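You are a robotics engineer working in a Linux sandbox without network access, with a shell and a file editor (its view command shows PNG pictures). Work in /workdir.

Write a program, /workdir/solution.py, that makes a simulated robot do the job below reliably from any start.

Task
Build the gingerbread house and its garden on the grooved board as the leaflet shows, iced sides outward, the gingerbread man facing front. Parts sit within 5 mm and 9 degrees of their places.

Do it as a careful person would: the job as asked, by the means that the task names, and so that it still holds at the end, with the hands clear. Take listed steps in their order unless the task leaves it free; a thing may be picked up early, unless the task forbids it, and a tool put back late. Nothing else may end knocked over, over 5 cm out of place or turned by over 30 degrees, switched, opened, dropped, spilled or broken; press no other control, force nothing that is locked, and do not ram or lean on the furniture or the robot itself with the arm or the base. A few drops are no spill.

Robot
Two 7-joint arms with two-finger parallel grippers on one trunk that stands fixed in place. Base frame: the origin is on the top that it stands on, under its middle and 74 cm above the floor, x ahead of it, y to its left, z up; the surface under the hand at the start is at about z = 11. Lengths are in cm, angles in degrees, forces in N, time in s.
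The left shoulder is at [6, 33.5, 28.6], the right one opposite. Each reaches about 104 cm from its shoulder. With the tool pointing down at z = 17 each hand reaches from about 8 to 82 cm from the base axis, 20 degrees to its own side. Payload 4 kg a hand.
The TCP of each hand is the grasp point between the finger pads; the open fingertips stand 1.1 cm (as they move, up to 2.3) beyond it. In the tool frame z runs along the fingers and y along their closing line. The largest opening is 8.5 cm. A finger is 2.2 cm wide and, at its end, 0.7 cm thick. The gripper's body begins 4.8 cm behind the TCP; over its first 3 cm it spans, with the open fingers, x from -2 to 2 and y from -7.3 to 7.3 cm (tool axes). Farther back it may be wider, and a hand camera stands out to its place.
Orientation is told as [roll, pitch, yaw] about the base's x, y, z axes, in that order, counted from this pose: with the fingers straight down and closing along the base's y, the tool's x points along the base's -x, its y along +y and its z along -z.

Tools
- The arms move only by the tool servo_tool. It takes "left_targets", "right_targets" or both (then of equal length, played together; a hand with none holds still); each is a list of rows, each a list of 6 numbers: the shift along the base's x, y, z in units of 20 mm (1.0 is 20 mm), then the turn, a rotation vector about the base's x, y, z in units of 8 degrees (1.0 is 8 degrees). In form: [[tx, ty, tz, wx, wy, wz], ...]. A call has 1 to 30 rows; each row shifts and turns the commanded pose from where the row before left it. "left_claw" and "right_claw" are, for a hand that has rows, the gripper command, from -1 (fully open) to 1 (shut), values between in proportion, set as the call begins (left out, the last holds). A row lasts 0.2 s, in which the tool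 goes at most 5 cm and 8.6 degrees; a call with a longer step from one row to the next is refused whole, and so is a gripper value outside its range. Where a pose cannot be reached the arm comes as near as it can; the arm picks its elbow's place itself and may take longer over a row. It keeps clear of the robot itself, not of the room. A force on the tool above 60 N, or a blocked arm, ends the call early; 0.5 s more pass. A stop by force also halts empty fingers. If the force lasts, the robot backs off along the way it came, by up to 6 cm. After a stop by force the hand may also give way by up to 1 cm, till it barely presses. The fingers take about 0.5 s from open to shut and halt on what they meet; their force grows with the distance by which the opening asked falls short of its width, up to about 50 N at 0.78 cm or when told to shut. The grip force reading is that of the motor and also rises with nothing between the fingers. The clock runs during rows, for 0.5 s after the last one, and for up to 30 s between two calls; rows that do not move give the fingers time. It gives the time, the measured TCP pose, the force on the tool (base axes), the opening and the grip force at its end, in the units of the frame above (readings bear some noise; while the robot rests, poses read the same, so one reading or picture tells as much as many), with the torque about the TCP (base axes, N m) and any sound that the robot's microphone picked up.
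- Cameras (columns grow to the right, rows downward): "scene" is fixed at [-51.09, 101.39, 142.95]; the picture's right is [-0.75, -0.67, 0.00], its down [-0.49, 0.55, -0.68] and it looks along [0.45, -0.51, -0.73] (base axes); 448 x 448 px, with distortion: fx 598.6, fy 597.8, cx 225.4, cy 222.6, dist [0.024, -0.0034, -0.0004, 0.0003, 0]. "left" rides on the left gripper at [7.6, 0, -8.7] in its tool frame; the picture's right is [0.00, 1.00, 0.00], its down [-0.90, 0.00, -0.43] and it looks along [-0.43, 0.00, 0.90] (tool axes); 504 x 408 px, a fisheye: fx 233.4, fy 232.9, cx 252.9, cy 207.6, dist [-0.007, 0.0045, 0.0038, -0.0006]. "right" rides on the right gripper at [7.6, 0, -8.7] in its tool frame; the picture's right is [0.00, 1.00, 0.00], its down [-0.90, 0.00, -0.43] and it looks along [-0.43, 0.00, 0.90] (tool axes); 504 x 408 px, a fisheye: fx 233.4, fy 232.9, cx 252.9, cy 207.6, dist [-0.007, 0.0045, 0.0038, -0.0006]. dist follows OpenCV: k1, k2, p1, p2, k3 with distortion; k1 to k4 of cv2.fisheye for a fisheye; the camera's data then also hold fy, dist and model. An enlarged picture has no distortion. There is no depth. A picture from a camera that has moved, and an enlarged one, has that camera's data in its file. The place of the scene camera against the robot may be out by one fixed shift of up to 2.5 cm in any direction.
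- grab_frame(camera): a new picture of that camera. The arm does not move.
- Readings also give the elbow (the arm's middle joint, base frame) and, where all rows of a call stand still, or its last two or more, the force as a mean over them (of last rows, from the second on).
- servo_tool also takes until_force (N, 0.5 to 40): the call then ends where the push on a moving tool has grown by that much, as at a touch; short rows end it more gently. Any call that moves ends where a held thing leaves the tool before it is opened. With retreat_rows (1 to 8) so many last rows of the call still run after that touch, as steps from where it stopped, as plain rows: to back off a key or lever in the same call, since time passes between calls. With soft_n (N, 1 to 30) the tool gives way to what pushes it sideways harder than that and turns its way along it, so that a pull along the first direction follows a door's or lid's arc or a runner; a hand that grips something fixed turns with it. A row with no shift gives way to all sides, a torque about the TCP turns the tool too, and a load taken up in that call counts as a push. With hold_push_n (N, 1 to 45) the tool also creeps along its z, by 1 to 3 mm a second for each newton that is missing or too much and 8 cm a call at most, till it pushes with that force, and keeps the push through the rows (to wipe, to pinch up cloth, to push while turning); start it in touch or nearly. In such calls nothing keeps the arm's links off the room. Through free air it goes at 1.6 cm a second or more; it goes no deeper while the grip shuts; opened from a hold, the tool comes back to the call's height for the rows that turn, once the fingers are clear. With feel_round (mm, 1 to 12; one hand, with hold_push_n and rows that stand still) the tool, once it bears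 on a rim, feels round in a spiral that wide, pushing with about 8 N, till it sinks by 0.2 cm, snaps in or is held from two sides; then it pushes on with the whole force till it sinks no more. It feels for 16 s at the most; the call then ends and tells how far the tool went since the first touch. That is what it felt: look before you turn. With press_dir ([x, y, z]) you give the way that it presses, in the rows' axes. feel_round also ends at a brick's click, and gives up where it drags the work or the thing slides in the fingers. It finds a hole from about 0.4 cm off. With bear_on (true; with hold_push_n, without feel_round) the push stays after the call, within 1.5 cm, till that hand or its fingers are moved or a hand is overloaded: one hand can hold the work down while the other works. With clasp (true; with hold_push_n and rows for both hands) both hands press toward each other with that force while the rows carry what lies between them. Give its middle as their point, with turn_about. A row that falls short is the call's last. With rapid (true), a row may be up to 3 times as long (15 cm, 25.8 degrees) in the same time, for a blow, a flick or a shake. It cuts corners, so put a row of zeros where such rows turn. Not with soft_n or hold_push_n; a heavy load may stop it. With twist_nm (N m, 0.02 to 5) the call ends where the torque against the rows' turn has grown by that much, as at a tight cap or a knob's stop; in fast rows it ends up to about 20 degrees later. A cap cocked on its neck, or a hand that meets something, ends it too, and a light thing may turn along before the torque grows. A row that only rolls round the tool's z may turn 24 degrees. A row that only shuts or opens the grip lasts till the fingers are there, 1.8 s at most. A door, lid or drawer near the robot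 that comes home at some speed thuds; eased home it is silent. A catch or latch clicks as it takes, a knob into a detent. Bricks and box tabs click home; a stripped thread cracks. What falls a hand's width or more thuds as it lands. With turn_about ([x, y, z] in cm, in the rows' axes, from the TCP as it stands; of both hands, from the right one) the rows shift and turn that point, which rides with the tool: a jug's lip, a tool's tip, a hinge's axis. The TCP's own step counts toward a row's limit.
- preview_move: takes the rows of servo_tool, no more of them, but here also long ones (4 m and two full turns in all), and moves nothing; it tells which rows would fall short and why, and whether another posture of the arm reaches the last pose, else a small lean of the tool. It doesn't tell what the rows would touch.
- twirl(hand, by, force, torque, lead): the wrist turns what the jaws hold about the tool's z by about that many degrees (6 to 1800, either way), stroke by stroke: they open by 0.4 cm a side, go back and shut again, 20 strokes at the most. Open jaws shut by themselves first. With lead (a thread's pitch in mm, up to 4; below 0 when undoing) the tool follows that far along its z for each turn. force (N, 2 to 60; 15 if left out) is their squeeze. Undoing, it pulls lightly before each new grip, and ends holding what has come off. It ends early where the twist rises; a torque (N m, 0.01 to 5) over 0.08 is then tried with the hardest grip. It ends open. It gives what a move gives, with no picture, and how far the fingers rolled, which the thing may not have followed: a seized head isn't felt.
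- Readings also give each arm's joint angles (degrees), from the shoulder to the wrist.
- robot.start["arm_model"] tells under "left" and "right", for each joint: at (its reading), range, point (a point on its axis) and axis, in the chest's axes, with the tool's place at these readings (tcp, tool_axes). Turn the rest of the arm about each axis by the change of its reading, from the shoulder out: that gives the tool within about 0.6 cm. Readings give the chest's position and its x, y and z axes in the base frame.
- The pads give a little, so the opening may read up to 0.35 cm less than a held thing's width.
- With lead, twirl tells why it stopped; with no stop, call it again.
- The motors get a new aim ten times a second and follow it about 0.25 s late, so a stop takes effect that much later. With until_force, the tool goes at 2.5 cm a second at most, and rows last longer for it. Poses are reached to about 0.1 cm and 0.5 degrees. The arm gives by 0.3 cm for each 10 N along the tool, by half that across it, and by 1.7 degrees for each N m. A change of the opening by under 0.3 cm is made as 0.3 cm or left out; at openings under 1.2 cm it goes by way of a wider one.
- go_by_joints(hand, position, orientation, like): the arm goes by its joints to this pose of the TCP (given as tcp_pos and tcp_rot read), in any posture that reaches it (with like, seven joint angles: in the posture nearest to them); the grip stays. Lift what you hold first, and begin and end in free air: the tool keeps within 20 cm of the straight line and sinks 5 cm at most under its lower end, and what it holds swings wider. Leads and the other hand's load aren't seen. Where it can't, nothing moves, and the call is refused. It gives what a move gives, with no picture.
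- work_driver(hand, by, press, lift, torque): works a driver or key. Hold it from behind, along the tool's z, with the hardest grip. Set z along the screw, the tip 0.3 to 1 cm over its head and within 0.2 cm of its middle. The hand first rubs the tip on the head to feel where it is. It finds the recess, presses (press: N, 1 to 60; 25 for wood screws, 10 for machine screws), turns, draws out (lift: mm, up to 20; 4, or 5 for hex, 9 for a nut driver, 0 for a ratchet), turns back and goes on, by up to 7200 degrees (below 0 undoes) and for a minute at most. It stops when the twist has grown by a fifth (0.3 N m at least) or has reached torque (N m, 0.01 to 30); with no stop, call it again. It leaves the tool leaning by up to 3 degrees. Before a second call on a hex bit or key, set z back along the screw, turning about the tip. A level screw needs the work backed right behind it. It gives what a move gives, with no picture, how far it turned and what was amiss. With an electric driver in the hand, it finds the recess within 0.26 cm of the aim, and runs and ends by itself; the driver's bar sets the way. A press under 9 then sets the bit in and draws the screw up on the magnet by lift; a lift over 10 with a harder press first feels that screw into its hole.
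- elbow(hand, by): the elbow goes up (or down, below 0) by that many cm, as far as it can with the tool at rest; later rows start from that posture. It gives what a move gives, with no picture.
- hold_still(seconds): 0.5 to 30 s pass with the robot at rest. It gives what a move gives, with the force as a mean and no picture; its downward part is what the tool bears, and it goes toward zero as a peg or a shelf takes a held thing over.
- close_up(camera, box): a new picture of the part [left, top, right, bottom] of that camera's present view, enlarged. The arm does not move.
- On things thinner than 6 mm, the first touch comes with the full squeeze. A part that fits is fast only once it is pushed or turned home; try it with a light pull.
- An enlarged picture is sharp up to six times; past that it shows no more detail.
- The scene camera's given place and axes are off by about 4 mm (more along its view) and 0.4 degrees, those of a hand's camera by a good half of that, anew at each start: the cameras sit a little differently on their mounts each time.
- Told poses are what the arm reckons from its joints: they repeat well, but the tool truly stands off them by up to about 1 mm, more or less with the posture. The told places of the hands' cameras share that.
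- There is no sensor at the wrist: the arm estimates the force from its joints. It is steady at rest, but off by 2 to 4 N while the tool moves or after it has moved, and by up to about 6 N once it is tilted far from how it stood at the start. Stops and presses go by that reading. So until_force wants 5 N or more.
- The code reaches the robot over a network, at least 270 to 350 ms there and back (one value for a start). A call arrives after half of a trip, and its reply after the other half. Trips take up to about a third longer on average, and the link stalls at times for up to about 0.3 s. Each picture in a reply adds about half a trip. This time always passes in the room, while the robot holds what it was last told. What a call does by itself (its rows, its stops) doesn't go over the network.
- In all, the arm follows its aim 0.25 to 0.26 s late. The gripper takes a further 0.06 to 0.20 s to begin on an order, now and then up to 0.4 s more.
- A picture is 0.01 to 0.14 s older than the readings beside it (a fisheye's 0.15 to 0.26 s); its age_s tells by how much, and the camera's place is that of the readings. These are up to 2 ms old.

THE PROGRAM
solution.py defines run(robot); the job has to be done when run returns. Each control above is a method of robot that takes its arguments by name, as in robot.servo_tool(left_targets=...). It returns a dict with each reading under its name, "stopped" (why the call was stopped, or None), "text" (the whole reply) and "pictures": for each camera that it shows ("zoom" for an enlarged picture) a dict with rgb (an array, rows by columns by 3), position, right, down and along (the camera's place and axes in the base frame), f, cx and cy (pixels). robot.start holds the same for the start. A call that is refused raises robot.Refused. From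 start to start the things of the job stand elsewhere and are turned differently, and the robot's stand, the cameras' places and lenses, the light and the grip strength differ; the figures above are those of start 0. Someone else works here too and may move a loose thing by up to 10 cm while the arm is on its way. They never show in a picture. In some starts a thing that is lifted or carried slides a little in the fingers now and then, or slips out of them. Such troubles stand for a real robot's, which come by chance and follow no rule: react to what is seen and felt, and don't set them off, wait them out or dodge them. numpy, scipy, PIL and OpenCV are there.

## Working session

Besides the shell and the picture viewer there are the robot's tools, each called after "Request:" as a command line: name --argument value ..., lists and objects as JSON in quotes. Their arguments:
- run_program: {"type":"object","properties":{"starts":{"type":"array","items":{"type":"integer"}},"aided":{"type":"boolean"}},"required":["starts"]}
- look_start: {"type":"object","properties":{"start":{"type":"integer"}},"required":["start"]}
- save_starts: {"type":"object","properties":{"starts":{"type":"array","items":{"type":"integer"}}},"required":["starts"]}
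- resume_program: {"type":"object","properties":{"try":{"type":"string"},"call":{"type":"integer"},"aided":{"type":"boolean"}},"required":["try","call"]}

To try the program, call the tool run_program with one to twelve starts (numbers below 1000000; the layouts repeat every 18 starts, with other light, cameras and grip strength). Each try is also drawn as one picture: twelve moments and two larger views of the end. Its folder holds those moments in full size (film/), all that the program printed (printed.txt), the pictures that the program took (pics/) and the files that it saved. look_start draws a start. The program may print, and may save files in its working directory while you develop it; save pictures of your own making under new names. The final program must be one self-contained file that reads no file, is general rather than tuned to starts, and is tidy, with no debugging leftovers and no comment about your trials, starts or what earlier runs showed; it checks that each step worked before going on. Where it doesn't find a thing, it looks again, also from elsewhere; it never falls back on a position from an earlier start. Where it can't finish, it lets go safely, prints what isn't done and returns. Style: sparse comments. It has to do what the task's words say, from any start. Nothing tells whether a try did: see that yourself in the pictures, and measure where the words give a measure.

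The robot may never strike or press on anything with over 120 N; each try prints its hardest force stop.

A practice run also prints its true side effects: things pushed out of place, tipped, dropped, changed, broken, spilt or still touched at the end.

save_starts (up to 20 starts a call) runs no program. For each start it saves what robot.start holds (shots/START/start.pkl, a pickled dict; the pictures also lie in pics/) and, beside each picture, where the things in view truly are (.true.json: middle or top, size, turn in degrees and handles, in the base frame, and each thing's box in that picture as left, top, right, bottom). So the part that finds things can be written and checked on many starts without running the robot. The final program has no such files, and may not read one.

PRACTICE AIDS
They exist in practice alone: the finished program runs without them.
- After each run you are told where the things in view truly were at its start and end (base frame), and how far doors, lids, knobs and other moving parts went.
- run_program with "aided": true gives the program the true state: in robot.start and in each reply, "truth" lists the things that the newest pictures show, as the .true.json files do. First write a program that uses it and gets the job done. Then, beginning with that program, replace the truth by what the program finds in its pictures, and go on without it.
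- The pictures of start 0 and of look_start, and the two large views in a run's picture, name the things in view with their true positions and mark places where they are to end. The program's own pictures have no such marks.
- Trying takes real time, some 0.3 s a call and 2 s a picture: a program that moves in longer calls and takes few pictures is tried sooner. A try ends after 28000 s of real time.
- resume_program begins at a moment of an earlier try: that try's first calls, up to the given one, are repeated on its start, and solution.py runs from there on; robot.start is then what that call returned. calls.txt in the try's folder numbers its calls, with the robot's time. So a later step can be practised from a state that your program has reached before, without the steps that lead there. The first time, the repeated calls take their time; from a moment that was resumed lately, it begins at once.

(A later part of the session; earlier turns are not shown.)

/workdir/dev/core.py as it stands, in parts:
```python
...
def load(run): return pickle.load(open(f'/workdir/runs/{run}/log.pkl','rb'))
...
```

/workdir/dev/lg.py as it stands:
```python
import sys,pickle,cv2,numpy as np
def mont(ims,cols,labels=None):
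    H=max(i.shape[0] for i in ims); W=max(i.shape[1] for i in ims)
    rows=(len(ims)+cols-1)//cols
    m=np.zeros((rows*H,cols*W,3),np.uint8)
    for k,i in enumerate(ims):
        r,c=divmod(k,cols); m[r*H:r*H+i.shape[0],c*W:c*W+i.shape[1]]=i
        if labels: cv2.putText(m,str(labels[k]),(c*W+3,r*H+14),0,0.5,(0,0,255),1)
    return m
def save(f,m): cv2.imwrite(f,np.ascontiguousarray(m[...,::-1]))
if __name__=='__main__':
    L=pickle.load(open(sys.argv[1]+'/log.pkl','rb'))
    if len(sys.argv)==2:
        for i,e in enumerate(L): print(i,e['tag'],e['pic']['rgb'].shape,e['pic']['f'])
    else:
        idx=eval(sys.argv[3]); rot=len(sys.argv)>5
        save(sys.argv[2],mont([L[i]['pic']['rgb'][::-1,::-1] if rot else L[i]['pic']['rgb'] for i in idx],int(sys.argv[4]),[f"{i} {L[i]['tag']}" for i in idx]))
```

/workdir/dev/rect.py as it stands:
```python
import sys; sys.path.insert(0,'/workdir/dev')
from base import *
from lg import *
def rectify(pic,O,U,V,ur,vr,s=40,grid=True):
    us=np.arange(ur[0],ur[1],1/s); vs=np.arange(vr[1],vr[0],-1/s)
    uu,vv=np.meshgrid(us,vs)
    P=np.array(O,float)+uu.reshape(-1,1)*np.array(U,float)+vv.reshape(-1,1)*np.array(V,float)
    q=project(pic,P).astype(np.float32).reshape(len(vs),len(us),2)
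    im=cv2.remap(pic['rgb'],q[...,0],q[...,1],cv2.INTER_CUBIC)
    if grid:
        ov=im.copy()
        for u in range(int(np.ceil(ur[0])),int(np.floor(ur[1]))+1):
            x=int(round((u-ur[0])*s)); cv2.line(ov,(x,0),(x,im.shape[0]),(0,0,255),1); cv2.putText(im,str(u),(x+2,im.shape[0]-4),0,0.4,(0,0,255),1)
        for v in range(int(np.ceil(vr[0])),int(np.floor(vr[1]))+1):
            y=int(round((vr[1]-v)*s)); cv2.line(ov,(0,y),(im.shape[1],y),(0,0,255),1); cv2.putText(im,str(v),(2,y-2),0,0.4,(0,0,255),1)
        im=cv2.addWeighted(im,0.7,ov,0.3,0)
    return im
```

View /workdir/dev/a.png

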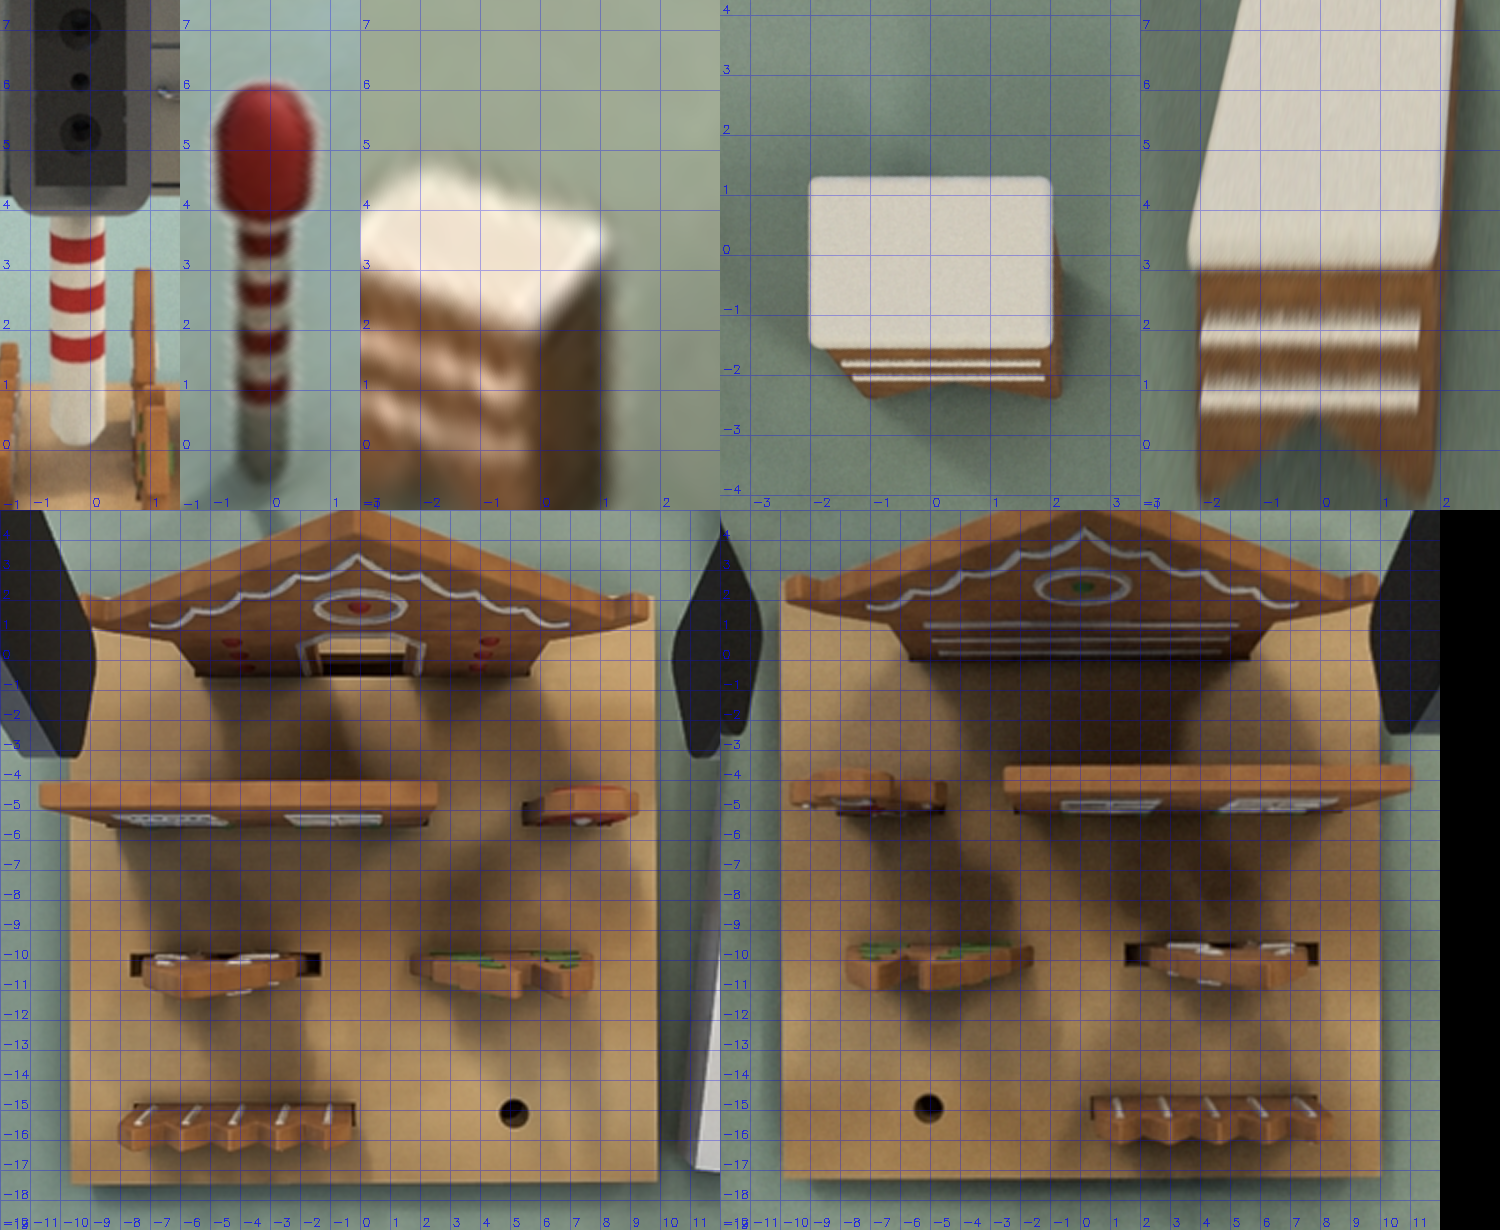

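```bash
cd /workdir; ls; ls dev src runs; cat src/m0_geom.py src/m1_shapes.py
```

```text
dev
pics
runs
shots
solution.py
src
start0
dev:
a.png
b.png
base.py
c.png
core.py
kin.py
lg.py
m_left0.png
m_left1.png
m_right0.png
m_right1.png
m_scene0.png
m_scene1.png
mont.py
rect.py
survey.py
t1.py
t10.py
t2.py
t3.py
t4.py
t5.py
t6.py
t7.py
t8.py
t9.py
x1.py
x2.py
x3.py
x4.py
x5.py

runs:
002_start1
003_start11
004_start11
005_start11
006_start11
007_start0
007_start1
007_start14
007_start15
007_start6
007_start7
008_start11
008_start12
008_start17
008_start5
009_start11
009_start17

src:
m0_geom.py
m1_shapes.py
m2_vision.py
"""Builds the gingerbread house and its garden. Lengths are in cm, poses are 4x4 matrices."""
import itertools
from functools import cache, cached_property

import cv2
import numpy as np
from scipy.spatial.transform import Rotation

HANDS = ("left", "right")
OTHER = {"left": "right", "right": "left"}
SIDE = {"left": 1.0, "right": -1.0}


class Trouble(Exception):
    """A step did not work."""


# ---------------------------------------------------------------- geometry

def rodrigues(vector):
    return cv2.Rodrigues(np.asarray(vector, float))[0]


def rotvec(matrix):
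    return Rotation.from_matrix(matrix[:3, :3]).as_rotvec()


def frame(rotation, position):
    pose = np.eye(4)
    pose[:3, :3], pose[:3, 3] = rotation, position
    return pose


def shift(x=0.0, y=0.0, z=0.0):
    return frame(np.eye(3), (x, y, z))


def turn(axis, degrees):
    return frame(rodrigues(np.eye(3)["xyz".index(axis)] * np.radians(degrees)), 0.0)


def nudge(six):
    return frame(rodrigues(six[3:]), six[:3])


def inverse(pose):
    return frame(pose[:3, :3].T, -pose[:3, :3].T @ pose[:3, 3])


def carry(pose, points):
    return np.asarray(points, float) @ pose[:3, :3].T + pose[:3, 3]


def difference(a, b):
    """Shift and turn from pose a to pose b, in a's axes."""
    step = inverse(a) @ b
    return np.r_[step[:3, 3], rotvec(step)]


def unit(vectors):
    return vectors / (np.linalg.norm(vectors, axis=-1, keepdims=True) + 1e-12)


def heading(pose):
    return np.degrees(np.arctan2(pose[1, 0], pose[0, 0]))


def level(pose, z=0.0):
    return shift(pose[0, 3], pose[1, 3], z) @ turn("z", heading(pose))


def wrap(degrees):
    return (degrees + 180.0) % 360.0 - 180.0


def rectangle(x0, x1, y0, y1):
    return [(x0, y0), (x1, y0), (x1, y1), (x0, y1)]


def circle(radius, x=0.0, y=0.0, corners=20):
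    angles = np.arange(corners) * 2 * np.pi / corners
    return np.c_[x + radius * np.cos(angles), y + radius * np.sin(angles)]


def mirrored(half):
    return list(half) + [(-x, y) for x, y in reversed(half) if x]


def spread(a, b, spacing, inset=0.0):
    length = np.linalg.norm(b - a)
    inset = min(inset, 0.45 * length)
    count = max(1, round((length - 2 * inset) / spacing))
    along = inset + (np.arange(count) + 0.5) / count * (length - 2 * inset)
    return a + along[:, None] * (b - a) / length


# ---------------------------------------------------------------- shapes

FLAT, UPRIGHT, SIDEWAYS = np.eye(4), turn("x", 90), turn("z", 90) @ turn("x", 90)


class Shape:
    """A solid made of prisms, each given as (outline, low, high, placement)."""

    def __init__(self, prisms, colour="biscuit", spacing=0.3):
        self.colour, self.spacing, self.prisms, self.faces = colour, spacing, [], []
        for outline, low, high, place in prisms:
            ring = np.array(outline, float)
            if cv2.contourArea(ring.astype(np.float32), True) < 0:
                ring = ring[::-1]
            lower, upper = (carry(place, np.c_[ring, np.full(len(ring), z)]) for z in (low, high))
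            axis = place[:3, 2]
            sides = unit(np.cross(np.roll(lower, -1, 0) - lower, axis))
            self.prisms.append((lower, upper, sides, axis))
            self.faces += [lower, upper, *np.stack([lower, np.roll(lower, -1, 0), np.roll(upper, -1, 0), upper], 1)]
        self.corners = np.concatenate([np.r_[lower, upper] for lower, upper, _, _ in self.prisms])
        self.middle = (self.corners.min(0) + self.corners.max(0)) / 2
        self.radius = np.linalg.norm(self.corners - self.middle, axis=1).max()

    def edges(self):
        for lower, upper, sides, axis in self.prisms:
            for i in range(len(lower)):
                yield lower[i - 1], lower[i], sides[i - 1], -axis
                yield upper[i - 1], upper[i], sides[i - 1], axis
                if np.cross(sides[i - 1], sides[i]) @ axis > 0:
                    yield lower[i], upper[i], sides[i - 1], sides[i]

    @cached_property
    def samples(self):
        return np.array([np.r_[p, unit(b - a), first, second] for a, b, first, second in self.edges()
                         for p in spread(a, b, self.spacing, 0.15)])

    @cached_property
    def cloud(self):
        points = np.concatenate([self.corners] + [spread(a, b, 0.7) for a, b, _, _ in self.edges()])
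        return points[np.unique(np.round(points / 0.25), axis=0, return_index=True)[1]]

    @cached_property
    def planes(self):
        normals = [np.r_[sides, [-axis, axis]] for _, _, sides, axis in self.prisms]
        anchors = [np.r_[lower, lower[:1], upper[:1]] for lower, upper, _, _ in self.prisms]
        starts = np.cumsum([0] + [len(n) for n in normals[:-1]])
        normals, anchors = np.concatenate(normals), np.concatenate(anchors)
        return normals.T, (normals * anchors).sum(1), starts

    def gap(self, points):
        """A lower bound of the points' distance from this shape, if its prisms are convex."""
        normals, offsets, starts = self.planes
        return np.maximum.reduceat(points @ normals - offsets, starts, axis=1).min(initial=np.inf)

    def outline(self, eye):
        """Points, directions and outward normals of the edges that are in silhouette from eye."""
        points, along, first, second = np.split(self.samples, 4, axis=1)
        sight = eye - points
        keep = ((first * sight).sum(1) > 0) != ((second * sight).sum(1) > 0)
        return points[keep], along[keep], (first + second)[keep]


class Slab(Shape):
    """A flat block, known by the rims of its top and of the holes in it."""

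    def __init__(self, outline, height, holes, islands, colour):
        super().__init__([(outline, 0.0, height, FLAT)], colour)
        rims = []
        for rings, sign, spacing in (([outline], 1, 0.5), (islands, 1, 0.35), (holes, -1, 0.3)):
            for ring in rings:
                ring = np.c_[np.array(ring, float), np.full(len(ring), height)]
                for a, b in zip(ring, np.roll(ring, -1, 0)):
                    along = unit(b - a)
                    outward = sign * np.array([along[1], -along[0], 0.0])
                    rims += [np.r_[p, along, outward] for p in spread(a, b, spacing, 0.2)]
        self.rims = np.array(rims)

    def outline(self, eye):
        return np.split(self.rims, 3, axis=1)


THICK, GROOVE, TOP, SEAT = 0.7, 0.76, 1.8, 0.6


def plate(half_outline):
    return Shape([(mirrored(half_outline), -THICK / 2, THICK / 2, UPRIGHT)])


def slot(u, v, length, width=GROOVE):
    return rectangle(u - length / 2, u + length / 2, v - width / 2, v + width / 2)


def box(x0, x1, y0, y1, z0, z1):
    return rectangle(x0, x1, y0, y1), z0, z1, FLAT


BOARD = Slab(
    slot(0, 0, 29, 25), TOP,
    [slot(0, 4.5, 11.06, 12.04), slot(-2.2, -3.39, GROOVE, 2.86), slot(4.2, -6.0, 3.46)]
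    + [slot(s * 10.6, -4.8, 3.06) for s in (-1, 1)] + [slot(s * 8.5, -10.8, 7.26) for s in (-1, 1)]
    + [circle(0.5, s * 2.7, -10.8, 10) for s in (-1, 1)],
    [slot(0, 4.5, 9.54, 10.52)], "white")
RACK = Slab(rectangle(-10.0, 10.0, -17.5, 2.5), 1.6, [], [], "biscuit")

TIERS = [(3.1, 0.0), (1.75, 2.38), (2.5, 2.38), (1.2, 4.58), (1.9, 4.58)]
EAVES = [(5.5, 0.0), (5.5, 5.3), (7.0, 6.3), (7.75, 7.1), (7.2, 7.65), (6.65, 6.95), (0.0, 12.5)]
SHAPES = {
    "wall": plate([(5.25, 0.0), (5.25, 7.4)]),
    "plain gable": plate(EAVES),
    "doorway gable": plate([(0.0, 5.7), (0.7, 5.7), (1.4, 4.8), (1.4, 0.0)] + EAVES),
    "door": plate([(1.4, 0.0), (1.4, 4.4), (0.7, 5.3)]),
    "lower tree": plate([(1.5, 0.0), (1.5, 1.3)] + [(x, z + 1.3) for x, z in TIERS]
                        + [(0.65, 7.8), (0.38, 7.6), (0.38, 4.9)]),
    "upper tree": plate([(0.38, 3.5), (0.38, 0.3), (0.58, 0.0)] + TIERS + [(0.0, 8.0)]),
    "fence": plate([(3.6, 0.0), (3.6, 3.4), (2.88, 4.2), (2.16, 3.4), (1.44, 4.2), (0.72, 3.4), (0.0, 4.2)]),
    "man": plate([(1.7, 0.0), (1.7, 1.25), (1.05, 3.8), (2.0, 3.9), (2.3, 4.4), (2.0, 4.9), (0.6, 5.2),
                  (1.0, 5.7), (1.0, 6.45), (0.5, 7.0)]),
}


@cache
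def gripper(opening, whole=True):
    """The hand in the tool frame; without whole, only what its own camera sees of it."""
    half, back = opening / 2, 1.2 * (opening / 8.5) ** 2.7
    prisms = [(mirrored([(1.6, -5.0), (4.3, -8.3), (4.3, -10.0)]), -1.85, 1.85, SIDEWAYS)]
    for side in (-1, 1):
        knuckle = [(half + 0.2, 1.45), (half + 1.5, 1.45), (half + 3.3, 2.1), (half + 3.7, 2.7), (half + 0.2, 3.3)]
        links = [(half + 3.7, 2.7 + back), (6.5 + 0.25 * half, 6.4 + 0.65 * half),
                 (6.2 + 0.2 * half, 7.3 + 0.6 * half), (3.0, 6.0 + 0.6 * half), (half + 0.2, 3.3 + back)]
        for outline, lift, width in ((rectangle(half, half + 0.7, -2.35, 1.5), back, 1.1),
                                     (rectangle(half, half + 1.4, -1.7, 2.0), back, 0.8),
                                     (knuckle, back, 1.45), (links, 0.0, 1.85)):
            hull = cv2.convexHull(np.float32([(side * y, -h - lift) for y, h in outline]))[:, 0]
            prisms.append((hull, -width, width, SIDEWAYS))
    if whole:
        prisms += [(circle(4.1, corners=8), -31.0, -10.0, FLAT), box(3.5, 9.9, -1.5, 1.5, -12.5, -8.4),
                   box(-5.7, -3.0, -1.6, 1.6, -12.5, -8.3), box(3.0, 8.2, -4.6, 4.6, -18.0, -13.2)]
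    return Shape(prisms)
```

```bash
cd /workdir; cat src/m2_vision.py dev/core.py dev/t9.py
```

```text
# ---------------------------------------------------------------- vision

MOUNT = shift(7.57, 0.0, -8.73) @ turn("y", -25.49) @ turn("z", 90)

COLOURS = {
    "white": lambda r, g, b: np.minimum(np.minimum(r, g), b),
    "biscuit": lambda r, g, b: 2.0 * (r - 0.5 * (g + b)) / (r + g + b + 0.12),
}


class View:
    """A picture with its lens and the place of its camera."""

    def __init__(self, picture, mount=MOUNT, white=(255.0, 255.0, 255.0)):
        axes = np.array([picture[key] for key in ("right", "down", "along")], float).T
        self.tool = frame(Rotation.from_matrix(axes).as_matrix(), picture["position"]) @ inverse(MOUNT)
        self.pose = self.tool @ mount
        self.rgb = np.asarray(picture["rgb"], np.float32) / np.float32(white)
        self.size = np.array(self.rgb.shape[1::-1])
        self.focal = np.array([picture["f"], picture.get("fy", picture["f"])])
        self.centre = np.array([picture["cx"], picture["cy"]])
        self.fisheye = picture["dist"] if picture.get("model") == "fisheye" else None
        self.hidden = np.zeros(self.rgb.shape[:2], np.uint8)
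        self.layers = {}

    def project(self, points):
        local = (points - self.pose[:3, 3]) @ self.pose[:3, :3]
        if self.fisheye is None:
            return local[..., :2] / np.maximum(local[..., 2:], 0.5) * self.focal + self.centre
        radius = np.linalg.norm(local[..., :2], axis=-1, keepdims=True) + 1e-9
        angle = np.arctan2(radius, local[..., 2:])
        bent = angle * np.polyval([*self.fisheye[::-1], 1.0], np.minimum(angle, 1.3) ** 2)
        return local[..., :2] / radius * bent * self.focal + self.centre

    def scale(self, point):
        """Pixels to the centimetre at that point."""
        return self.focal[0] / np.linalg.norm(point - self.pose[:3, 3])

    def layer(self, colour):
        if colour not in self.layers:
            smooth = cv2.GaussianBlur(self.rgb, (0, 0), 0.8)
            self.layers[colour] = COLOURS[colour](*cv2.split(smooth)).astype(np.float32)
        return self.layers[colour]

    def paint(self, shape, pose):
        mask = np.zeros_like(self.hidden)
        pixels = self.project(carry(pose, np.concatenate(shape.faces)))
        pixels = np.round(np.clip(pixels, -4000, 4000) * 8).astype(np.int32)
        for polygon in np.split(pixels, np.cumsum([len(face) for face in shape.faces])[:-1]):
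            cv2.fillPoly(mask, [polygon], 1, shift=3)
        return mask

    def free(self, pixels):
        x, y = np.round(np.clip(pixels, 0, self.size - 1)).astype(int).T
        return ((pixels > 3) & (pixels < self.size - 4)).all(-1) & (self.hidden[y, x] == 0).T


def sample(image, pixels):
    pixels = np.asarray(pixels, np.float32)
    return cv2.remap(image, pixels[..., 0], pixels[..., 1], cv2.INTER_LINEAR, borderMode=cv2.BORDER_REPLICATE)


def visible_outline(view, shape, pose):
    """Outline points of the shape that the view can show, their pixels and outward pixel normals."""
    points, along, outward = shape.outline(carry(inverse(pose), view.pose[:3, 3]))
    pixels = view.project(carry(pose, points))
    tangent = unit(view.project(carry(pose, points + 0.01 * along)) - pixels)
    normal = np.c_[-tangent[:, 1], tangent[:, 0]]
    normal *= np.sign(((view.project(carry(pose, points + 0.01 * outward)) - pixels) * normal).sum(1))[:, None]
    keep = view.free(pixels)
    if keep.any() and not isinstance(shape, Slab):
        keep &= sample(view.paint(shape, pose), (pixels + 2.5 * normal)[None])[0] == 0
    return points[keep], pixels[keep], normal[keep]


def edge_offsets(image, pixels, normal, reach):
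    """How far along each normal the image falls most steeply, and by how much."""
    steps = np.arange(-np.ceil(reach) - 2, np.ceil(reach) + 2.1, 0.5)
    profile = sample(image, pixels[:, None] + steps[None, :, None] * normal[:, None])
    fall, steps = profile[:, :-6] - profile[:, 6:], steps[3:-3]
    best = np.argmax(fall * np.exp(-0.35 * (steps / reach) ** 2), axis=1)
    rows, inner = np.arange(len(best)), np.clip(best, 1, len(steps) - 2)
    before, peak, after = (fall[rows, inner + k] for k in (-1, 0, 1))
    fraction = np.clip(0.5 * (before - after) / np.minimum(before - 2 * peak + after, -1e-6), -1.5, 1.5)
    return steps[inner] + 0.5 * fraction, np.where(best == inner, peak, 0.0)


def fit(shape, pose, views, sigma, reaches, prior=None):
    """Fits the shape's outline to the views' edges. sigma is the doubt in the prior pose (cm, degrees).

    Returns the pose, and for each view how many outline points were expected and how many were found.
    """
    prior = pose if prior is None else prior
    stiffness = 1.0 / np.r_[sigma[:3], np.radians(sigma[3:])]
    probes = [np.eye(4)] + [nudge(1e-4 * axis) for axis in np.eye(6)]
    for reach in reaches:
        matches = []
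        for view in views:
            points, pixels, normal = visible_outline(view, shape, pose)
            if len(points):
                width = max(2.0, reach * view.scale(carry(pose, shape.middle)))
                offset, contrast = edge_offsets(view.layer(shape.colour), pixels, normal, width)
                weight = np.clip((contrast - 0.04) / 0.1, 0.0, 1.0)
                matches.append((view, points, normal, (pixels * normal).sum(1) + offset, weight, width))
        for _ in range(4):
            rows, errors = [np.diag(stiffness)], [-stiffness * difference(prior, pose)]
            tally = dict.fromkeys(views, (0, 0))
            for view, points, normal, goal, weight, width in matches:
                values = np.array([(view.project(carry(pose @ p, points)) * normal).sum(1) for p in probes])
                error = goal - values[0]
                trust = np.sqrt(weight) / (1 + (error / max(0.8, 0.3 * width)) ** 2) / 1.5
                rows.append((values[1:] - values[0]).T / 1e-4 * trust[:, None])
                errors.append(error * trust)
                tally[view] = (len(points), int(((np.abs(error) < 1.5) & (weight > 0.3)).sum()))
            pose = pose @ nudge(np.linalg.lstsq(np.vstack(rows), np.concatenate(errors), rcond=None)[0])
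    return pose, np.array([tally[view] for view in views])
import glob,pickle,sys,time
for f in sorted(glob.glob('/workdir/src/m*.py')): exec(compile(open(f).read(),f,'exec'))
np.set_printoptions(precision=3,suppress=True,linewidth=170)
sys.path.insert(0,'/workdir/dev')
from lg import mont,save
def load(run): return pickle.load(open(f'/workdir/runs/{run}/log.pkl','rb'))
def overlay(view,items,z=2,crop=None):
    im=cv2.resize(np.clip(view.rgb*255,0,255).astype(np.uint8),None,fx=z,fy=z,interpolation=cv2.INTER_CUBIC)
    hid=cv2.resize(view.hidden,None,fx=z,fy=z,interpolation=cv2.INTER_NEAREST)>0
    im[hid]=(im[hid]*0.7+np.array([50,0,70])).astype(np.uint8)
    for shape,pose in items:
        P,px,n=visible_outline(view,shape,pose)
        if not len(P): continue
        o,c=edge_offsets(view.layer(shape.colour),px,n,3)
        for p,oo,cc in zip(px,o,c):
            cv2.circle(im,tuple(np.round(((p+.5)*z-.5)*8).astype(int)),8 if z>1 else 4,(0,0,255) if abs(oo)<1.5 and cc>.07 else (255,0,255),-1,shift=3)
    return im
from rect import *
from core import *
L=load('008_start17'); ims=[]
s=L[3]['state']; t=np.array(s['left_tcp_pos'])
c=np.array(L[3]['pic']['position']); d=unit((t-c)*[1,1,0]); r=np.cross(d,[0,0,1])
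ims.append(rectify(L[3]['pic'],t-[0,0,6.6],r,[0,0,1],(-1.5,1.5),(-1,7.5),s=60))
L4=load('004_start11')
def side(pic,P,w,h):
    d=unit((np.array(P)-pic['position'])*[1,1,0]); print('elev',np.degrees(np.arcsin(unit(pic['position']-np.array(P)-[0,0,h])[2])))
    return rectify(pic,P,np.cross(d,[0,0,1]),[0,0,1],(-w,w),(-1,7.5),s=60)
ims.append(side(L4[18]['pic'],[50.4,37.4,0],1.5,5))
L7=load('007_start1')
ims.append(side(L7[4]['pic'],[11,-3,0],3,2))
ims.append(rectify(L4[40]['pic'],[11.0,-21.3,4.4-.2],turn('z',67)[:3,0],turn('z',67)[:3,1],(-3.5,3.5),(-4.25,4.25),s=60))
ims.append(rectify(L4[40]['pic'],carry(shift(11.0,-21.3,-.2)@turn('z',67),[0,-1.2,0]),turn('z',67)[:3,0],[0,0,1],(-3,3),(-1,7.5),s=60))
v=View(L4[27]['pic']); b=[]
for i,gy in((27,33.5),(38,-21.5)):
    b.append(rectify(L4[i]['pic'],[43.5,gy,1.4],[0,-1,0],[1,0,0],(-12,12),(-19,5),s=30))
save('dev/a.png',mont([np.hstack([i[:510] for i in ims]),np.hstack(b)],1)[list(range(510))+list(range(720,1440))])
```

```bash
cd /workdir; cat dev/kin.py dev/t6.py dev/t10.py dev/lg.py dev/rect.py; cat dev/base.py | head -80; python3 - <<'E'
import sys; sys.path.insert(0,'dev')
from core import *
for r in ('003_start11','004_start11','005_start11'):
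    try:
        L=load(r); print(r,[(i,l['tag']) for i,l in enumerate(L)])
    except Exception as e: print(r,e)
E
```

```text
import numpy as np, pickle, re, sys
from scipy.spatial.transform import Rotation as Rot
np.set_printoptions(precision=2,suppress=True,linewidth=160)
def zero(m,chest):
    q=np.radians(m['at']); P=np.array(m['point']); A=np.array(m['axis']); A/=np.linalg.norm(A,axis=1)[:,None]
    tcp=np.array(m['tcp']); T=np.array(m['tool_axes'])
    for i in range(7):
        R=Rot.from_rotvec(-A[i]*q[i]).as_matrix()
        P[i+1:]=(P[i+1:]-P[i])@R.T+P[i]; A[i+1:]=A[i+1:]@R.T; tcp=(tcp-P[i])@R.T+P[i]; T=T@R.T
    return P+chest,A,tcp+chest,T
if __name__=='__main__':
  for st in (0,11):
    s=pickle.load(open(f'shots/{st}/start.pkl','rb'))
    for h in('left','right'):
        P,A,t,T=zero(s['arm_model'][h],np.array(s['chest position'])); print(h); print(np.hstack([P,A])); print(t,T.ravel())
import numpy as np,re,sys,pickle
from scipy.spatial.transform import Rotation as Rot
sys.path.insert(0,'dev'); from kin import zero
np.set_printoptions(precision=1,suppress=True,linewidth=170)
s=pickle.load(open('shots/11/start.pkl','rb'))
M={h:zero(s['arm_model'][h],np.array(s['chest position'])) for h in('left','right')}
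def fk(h,q):
    P,A,t,T=M[h]; R=np.eye(3); o=np.zeros(3); Ps=[];As=[]
    for i in range(7):
        p=R@P[i]+o; a=R@A[i]; Ps.append(p); As.append(a)
        Q=Rot.from_rotvec(a*np.radians(q[i])).as_matrix(); R=Q@R; o=Q@(o-p)+p
    tcp=R@t+o; Ps=np.array(Ps); As=np.array(As)
    return tcp,R@T.T,np.vstack([np.cross(As,tcp-Ps).T,As.T]),Ps
def follow(h,q,p1,R1,W,k=0,n=60):
    q=np.array(q,float); p0,R0,_,_=fk(h,q); w=Rot.from_matrix(R1@R0.T).as_rotvec()
    for i in range(1,n+1):
        for _ in range(2):
            p,R,J,_=fk(h,q); e=np.r_[p0+(p1-p0)*i/n-p,Rot.from_matrix(Rot.from_rotvec(w*i/n).as_matrix()@R0@R.T).as_rotvec()]
            q+=np.degrees(W*(J.T@np.linalg.solve((J*W)@J.T,e)))
    return q
for run in ('004_start11','005_start11'):
  last={}
  for l in open(f'runs/{run}/printed.txt'):
    m=re.search(r'(left|right) -> .* J \[(.*?)\]',l)
    if not m:
        if 'joint angles' in l: last={}
        continue
    h=m[1]; q=np.array(eval(m[2]))
    if h in last and np.abs(q-last[h]).max()>15:
        p,R,_,Ps=fk(h,q)
        print(h[0],q,'d',q-last[h],'err',follow(h,last[h],p,R,np.ones(7))-q)
    last[h]=q
from core import *
from scipy.optimize import least_squares
def rd(s,h): return frame(Rotation.from_euler('xyz',s[h+'_tcp_rot'],degrees=True).as_matrix()@np.diag([-1.,1,-1]),s[h+'_tcp_pos'])
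def hide(v,items):
    for s,p in items: v.hidden|=v.paint(s,p)
    v.hidden=cv2.dilate(v.hidden,np.ones((9,9),np.uint8))
ims=[]
for st in (1,6,7,14,15):
    L=load(f'007_start{st}')
    b=[t for t in L[0]['truth'] if 'board' in t['name']][0]
    B0=shift(*b['centre'][:2])@turn('z',b['yaw'])
    for h in HANDS:
        obs=[]
        for e in L[:8]:
            if not e['tag'].endswith(h): continue
            v=View(e['pic']); hide(v,[(gripper(8.5,False),v.tool)])
            B,q=fit(BOARD,B0,[v],[1,1,1,1,1,2],[1,.6,.4,.3,.2])
            if st==6: ims.append(overlay(v,[(BOARD,B)],1))
            if q[0,1]>300: obs.append((v.tool,inverse(v.pose)@B,rd(e['state'],h),q[0]))
        for k in (0,2):
            def res(x): return np.concatenate([difference(B0@nudge(x[6:]),o[k]@MOUNT@nudge(x[:6])@o[1])/np.r_[[.04]*3,[.002]*3] for o in obs]+[x[:6]/np.r_[[.3]*3,[.006]*3],x[8:11]/[.03,.001,.001]])
            r=least_squares(res,np.zeros(12)); R=r.fun[:6*len(obs)].reshape(-1,6)*np.r_[[.04]*3,[np.degrees(.002)]*3]
            print(st,h,k,len(obs),[int(o[3][1]) for o in obs],'mount',r.x[:3],np.degrees(r.x[3:6]),'B',r.x[6:8],'rms',np.sqrt((R**2).mean(0)))
save('dev/a.png',mont(ims,4))
import sys,pickle,cv2,numpy as np
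def mont(ims,cols,labels=None):
    H=max(i.shape[0] for i in ims); W=max(i.shape[1] for i in ims)
    rows=(len(ims)+cols-1)//cols
    m=np.zeros((rows*H,cols*W,3),np.uint8)
    for k,i in enumerate(ims):
        r,c=divmod(k,cols); m[r*H:r*H+i.shape[0],c*W:c*W+i.shape[1]]=i
        if labels: cv2.putText(m,str(labels[k]),(c*W+3,r*H+14),0,0.5,(0,0,255),1)
    return m
def save(f,m): cv2.imwrite(f,np.ascontiguousarray(m[...,::-1]))
if __name__=='__main__':
    L=pickle.load(open(sys.argv[1]+'/log.pkl','rb'))
    if len(sys.argv)==2:
        for i,e in enumerate(L): print(i,e['tag'],e['pic']['rgb'].shape,e['pic']['f'])
    else:
        idx=eval(sys.argv[3]); rot=len(sys.argv)>5
        save(sys.argv[2],mont([L[i]['pic']['rgb'][::-1,::-1] if rot else L[i]['pic']['rgb'] for i in idx],int(sys.argv[4]),[f"{i} {L[i]['tag']}" for i in idx]))
import sys; sys.path.insert(0,'/workdir/dev')
from base import *
from lg import *
def rectify(pic,O,U,V,ur,vr,s=40,grid=True):
    us=np.arange(ur[0],ur[1],1/s); vs=np.arange(vr[1],vr[0],-1/s)
    uu,vv=np.meshgrid(us,vs)
    P=np.array(O,float)+uu.reshape(-1,1)*np.array(U,float)+vv.reshape(-1,1)*np.array(V,float)
    q=project(pic,P).astype(np.float32).reshape(len(vs),len(us),2)
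    im=cv2.remap(pic['rgb'],q[...,0],q[...,1],cv2.INTER_CUBIC)
    if grid:
        ov=im.copy()
        for u in range(int(np.ceil(ur[0])),int(np.floor(ur[1]))+1):
            x=int(round((u-ur[0])*s)); cv2.line(ov,(x,0),(x,im.shape[0]),(0,0,255),1); cv2.putText(im,str(u),(x+2,im.shape[0]-4),0,0.4,(0,0,255),1)
        for v in range(int(np.ceil(vr[0])),int(np.floor(vr[1]))+1):
            y=int(round((vr[1]-v)*s)); cv2.line(ov,(0,y),(im.shape[1],y),(0,0,255),1); cv2.putText(im,str(v),(2,y-2),0,0.4,(0,0,255),1)
        im=cv2.addWeighted(im,0.7,ov,0.3,0)
    return im
import numpy as np, time, cv2, pickle
from scipy.spatial.transform import Rotation as Rot
R0=np.diag([-1.,1,-1])
CAMP=np.array([7.6,0,-8.7])
def rpyR(rpy): return Rot.from_euler('xyz',rpy,degrees=True).as_matrix()@R0
def project(pic,P):
    P=np.atleast_2d(np.asarray(P,float))-pic['position']
    x,y,z=P@pic['right'],P@pic['down'],P@pic['along']
    m=pic.get('model'); fy=pic.get('fy',pic['f'])
    if m=='fisheye':
        r=np.hypot(x,y)+1e-12; th=np.arctan2(r,z); k=pic['dist']
        d=th*(1+k[0]*th**2+k[1]*th**4+k[2]*th**6+k[3]*th**8)
        a,b=x/r*d,y/r*d
    else:
        a,b=x/z,y/z
        if m=='radial':
            k=pic['dist']; r2=a*a+b*b; g=1+k[0]*r2+k[1]*r2*r2+k[4]*r2**3
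            a,b=a*g+2*k[2]*a*b+k[3]*(r2+2*a*a),b*g+k[2]*(r2+2*b*b)+2*k[3]*a*b
    return np.stack([pic['f']*a+pic['cx'],fy*b+pic['cy']],-1)
class Rig:
    def __init__(s,robot):
        s.r=robot; s.s=robot.start; s.n=0; s.log=[]
        s.cmd={h:(np.array(s.s[h+'_tcp_pos']),rpyR(s.s[h+'_tcp_rot'])) for h in('left','right')}
        s.cam={h:dict(robot.start['pictures'][h]) for h in ('left','right','scene')} if 'scene' in robot.start.get('pictures',{}) else {}
    def pose(s,h): return np.array(s.s[h+'_tcp_pos']),rpyR(s.s[h+'_tcp_rot'])
    def move(s,h,p,R=None,step=4,claw=None,fresh=False,**kw):
        p0,Ra=s.pose(h) if fresh else s.cmd[h]
        if R is None: R=Ra
        R=np.asarray(R,float)
        if R.shape==(3,): R=rpyR(R)
        d=np.array(p,float)-p0; w=np.degrees(Rot.from_matrix(R@Ra.T).as_rotvec())
        n=int(max(np.linalg.norm(d)/step,np.linalg.norm(w)/(2*step)))+1
        rows=[[float(v) for v in list(d/2/n)+list(w/8/n)]]*n
        if claw is not None: kw[h+'_claw']=claw
        while rows:
            s.s=s.r.servo_tool(**{h+'_targets':rows[:30]},**kw); rows=rows[30:]
            if s.s['stopped']: break
        s.cmd[h]=(np.array(p,float),R)
        q,Q=s.pose(h)
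        print(f"t={s.s['time_s']} {h} -> {np.round(p,2)} err {np.round(q-p,2)} rot {np.round(np.degrees(Rot.from_matrix(Q@R.T).as_rotvec()),1)} F {s.s[h+'_wrist_force']} M {s.s[h+'_moment']} open {s.s[h+'_opening']} g {s.s[h+'_gripper_force']} J {s.s[h+'_joint angles']} stop {s.s['stopped']}")
        if s.s['stopped']: print(s.s['text']); s.cmd[h]=(q,Q)
        return s.s
    def claw(s,h,opening,n=3):
        c=float(np.clip(1-2*opening/8.5,-1,1))
        s.s=s.r.servo_tool(**{h+'_targets':[[0]*6]*n,h+'_claw':c})
        print(f"t={s.s['time_s']} {h} claw {opening} -> {s.s[h+'_opening']} g {s.s[h+'_gripper_force']} pos {s.s[h+'_tcp_pos']} F {s.s[h+'_wrist_force']}")
    def camto(s,h,c,rpy):
        R=rpyR(rpy); return s.move(h,np.array(c)-R@CAMP,R)
    def keep(s,tag,pic,r):
        s.log.append(dict(tag=tag,pic=pic,truth=r.get('truth'),state={k:v for k,v in s.s.items() if k not in('pictures','text','truth','arm_model')}))
        return pic
    def grab(s,h,tag=''):
        r=s.r.grab_frame(camera=h); s.cam[h]=r['pictures'][h]; return s.keep(tag,s.cam[h],r)
    def zoom(s,h,P,half,tag=''):
        u,v=project(s.cam[h],P)[0]
        H,W=s.cam[h]['rgb'].shape[:2]
        u=np.clip(u,half,W-half); v=np.clip(v,half,H-half)
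        r=s.r.close_up(camera=h,box=[int(u-half),int(v-half),int(u+half),int(v+half)])
        return s.keep(tag,r['pictures']['zoom'],r)
    def save(s): pickle.dump(s.log,open('log.pkl','wb'))
    def joints(s,h,p,rpy,like=None):
        kw={} if like is None else dict(like=like)
        s.s=s.r.go_by_joints(hand=h,position=[float(v) for v in p],orientation=[float(v) for v in rpy],**kw)
        s.cmd[h]=(np.array(p,float),rpyR(rpy)); print(s.s['text'].replace('\n',' | '))
003_start11 [Errno 2] No such file or directory: '/workdir/runs/003_start11/log.pkl'
004_start11 [(0, 'leaf'), (1, 'leaf'), (2, 'leaf'), (3, 'leaf'), (4, 'leaf'), (5, 'leaf'), (6, 'leaf'), (7, 'leaf'), (8, 'leaf'), (9, 'leaf'), (10, 'leaf'), (11, 'board'), (12, 'board'), (13, 'board'), (14, 'board'), (15, 'board'), (16, 'board'), (17, 'board2'), (18, 'board2'), (19, 'rack'), (20, 'rack'), (21, 'rack'), (22, 'rack'), (23, 'rack'), (24, 'rack'), (25, 'rack'), (26, 'racktop'), (27, 'racktop'), (28, 'roof'), (29, 'roof'), (30, 'rack'), (31, 'rack'), (32, 'rack'), (33, 'rack'), (34, 'rack'), (35, 'rack'), (36, 'rack'), (37, 'racktop'), (38, 'racktop'), (39, 'near'), (40, 'near')]
005_start11 [(0, 'g'), (1, 'grip8.5'), (2, 'own8.5'), (3, 'grip4'), (4, 'own4'), (5, 'grip2'), (6, 'own2'), (7, 'grip0.7'), (8, 'own0.7'), (9, 'gripside'), (10, 'fence held'), (11, 'fence up'), (12, 'fence face'), (13, 'fence edge'), (14, 'lower held'), (15, 'lower up'), (16, 'lower face'), (17, 'lower edge'), (18, 'upper held'), (19, 'upper up'), (20, 'upper face'), (21, 'upper edge'), (22, 'door held'), (23, 'door up'), (24, 'door face'), (25, 'door edge'), (26, 'door face2'), (27, 'wall held'), (28, 'wall up'), (29, 'wall face'), (30, 'wall edge'), (31, 'wall face2')]
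```

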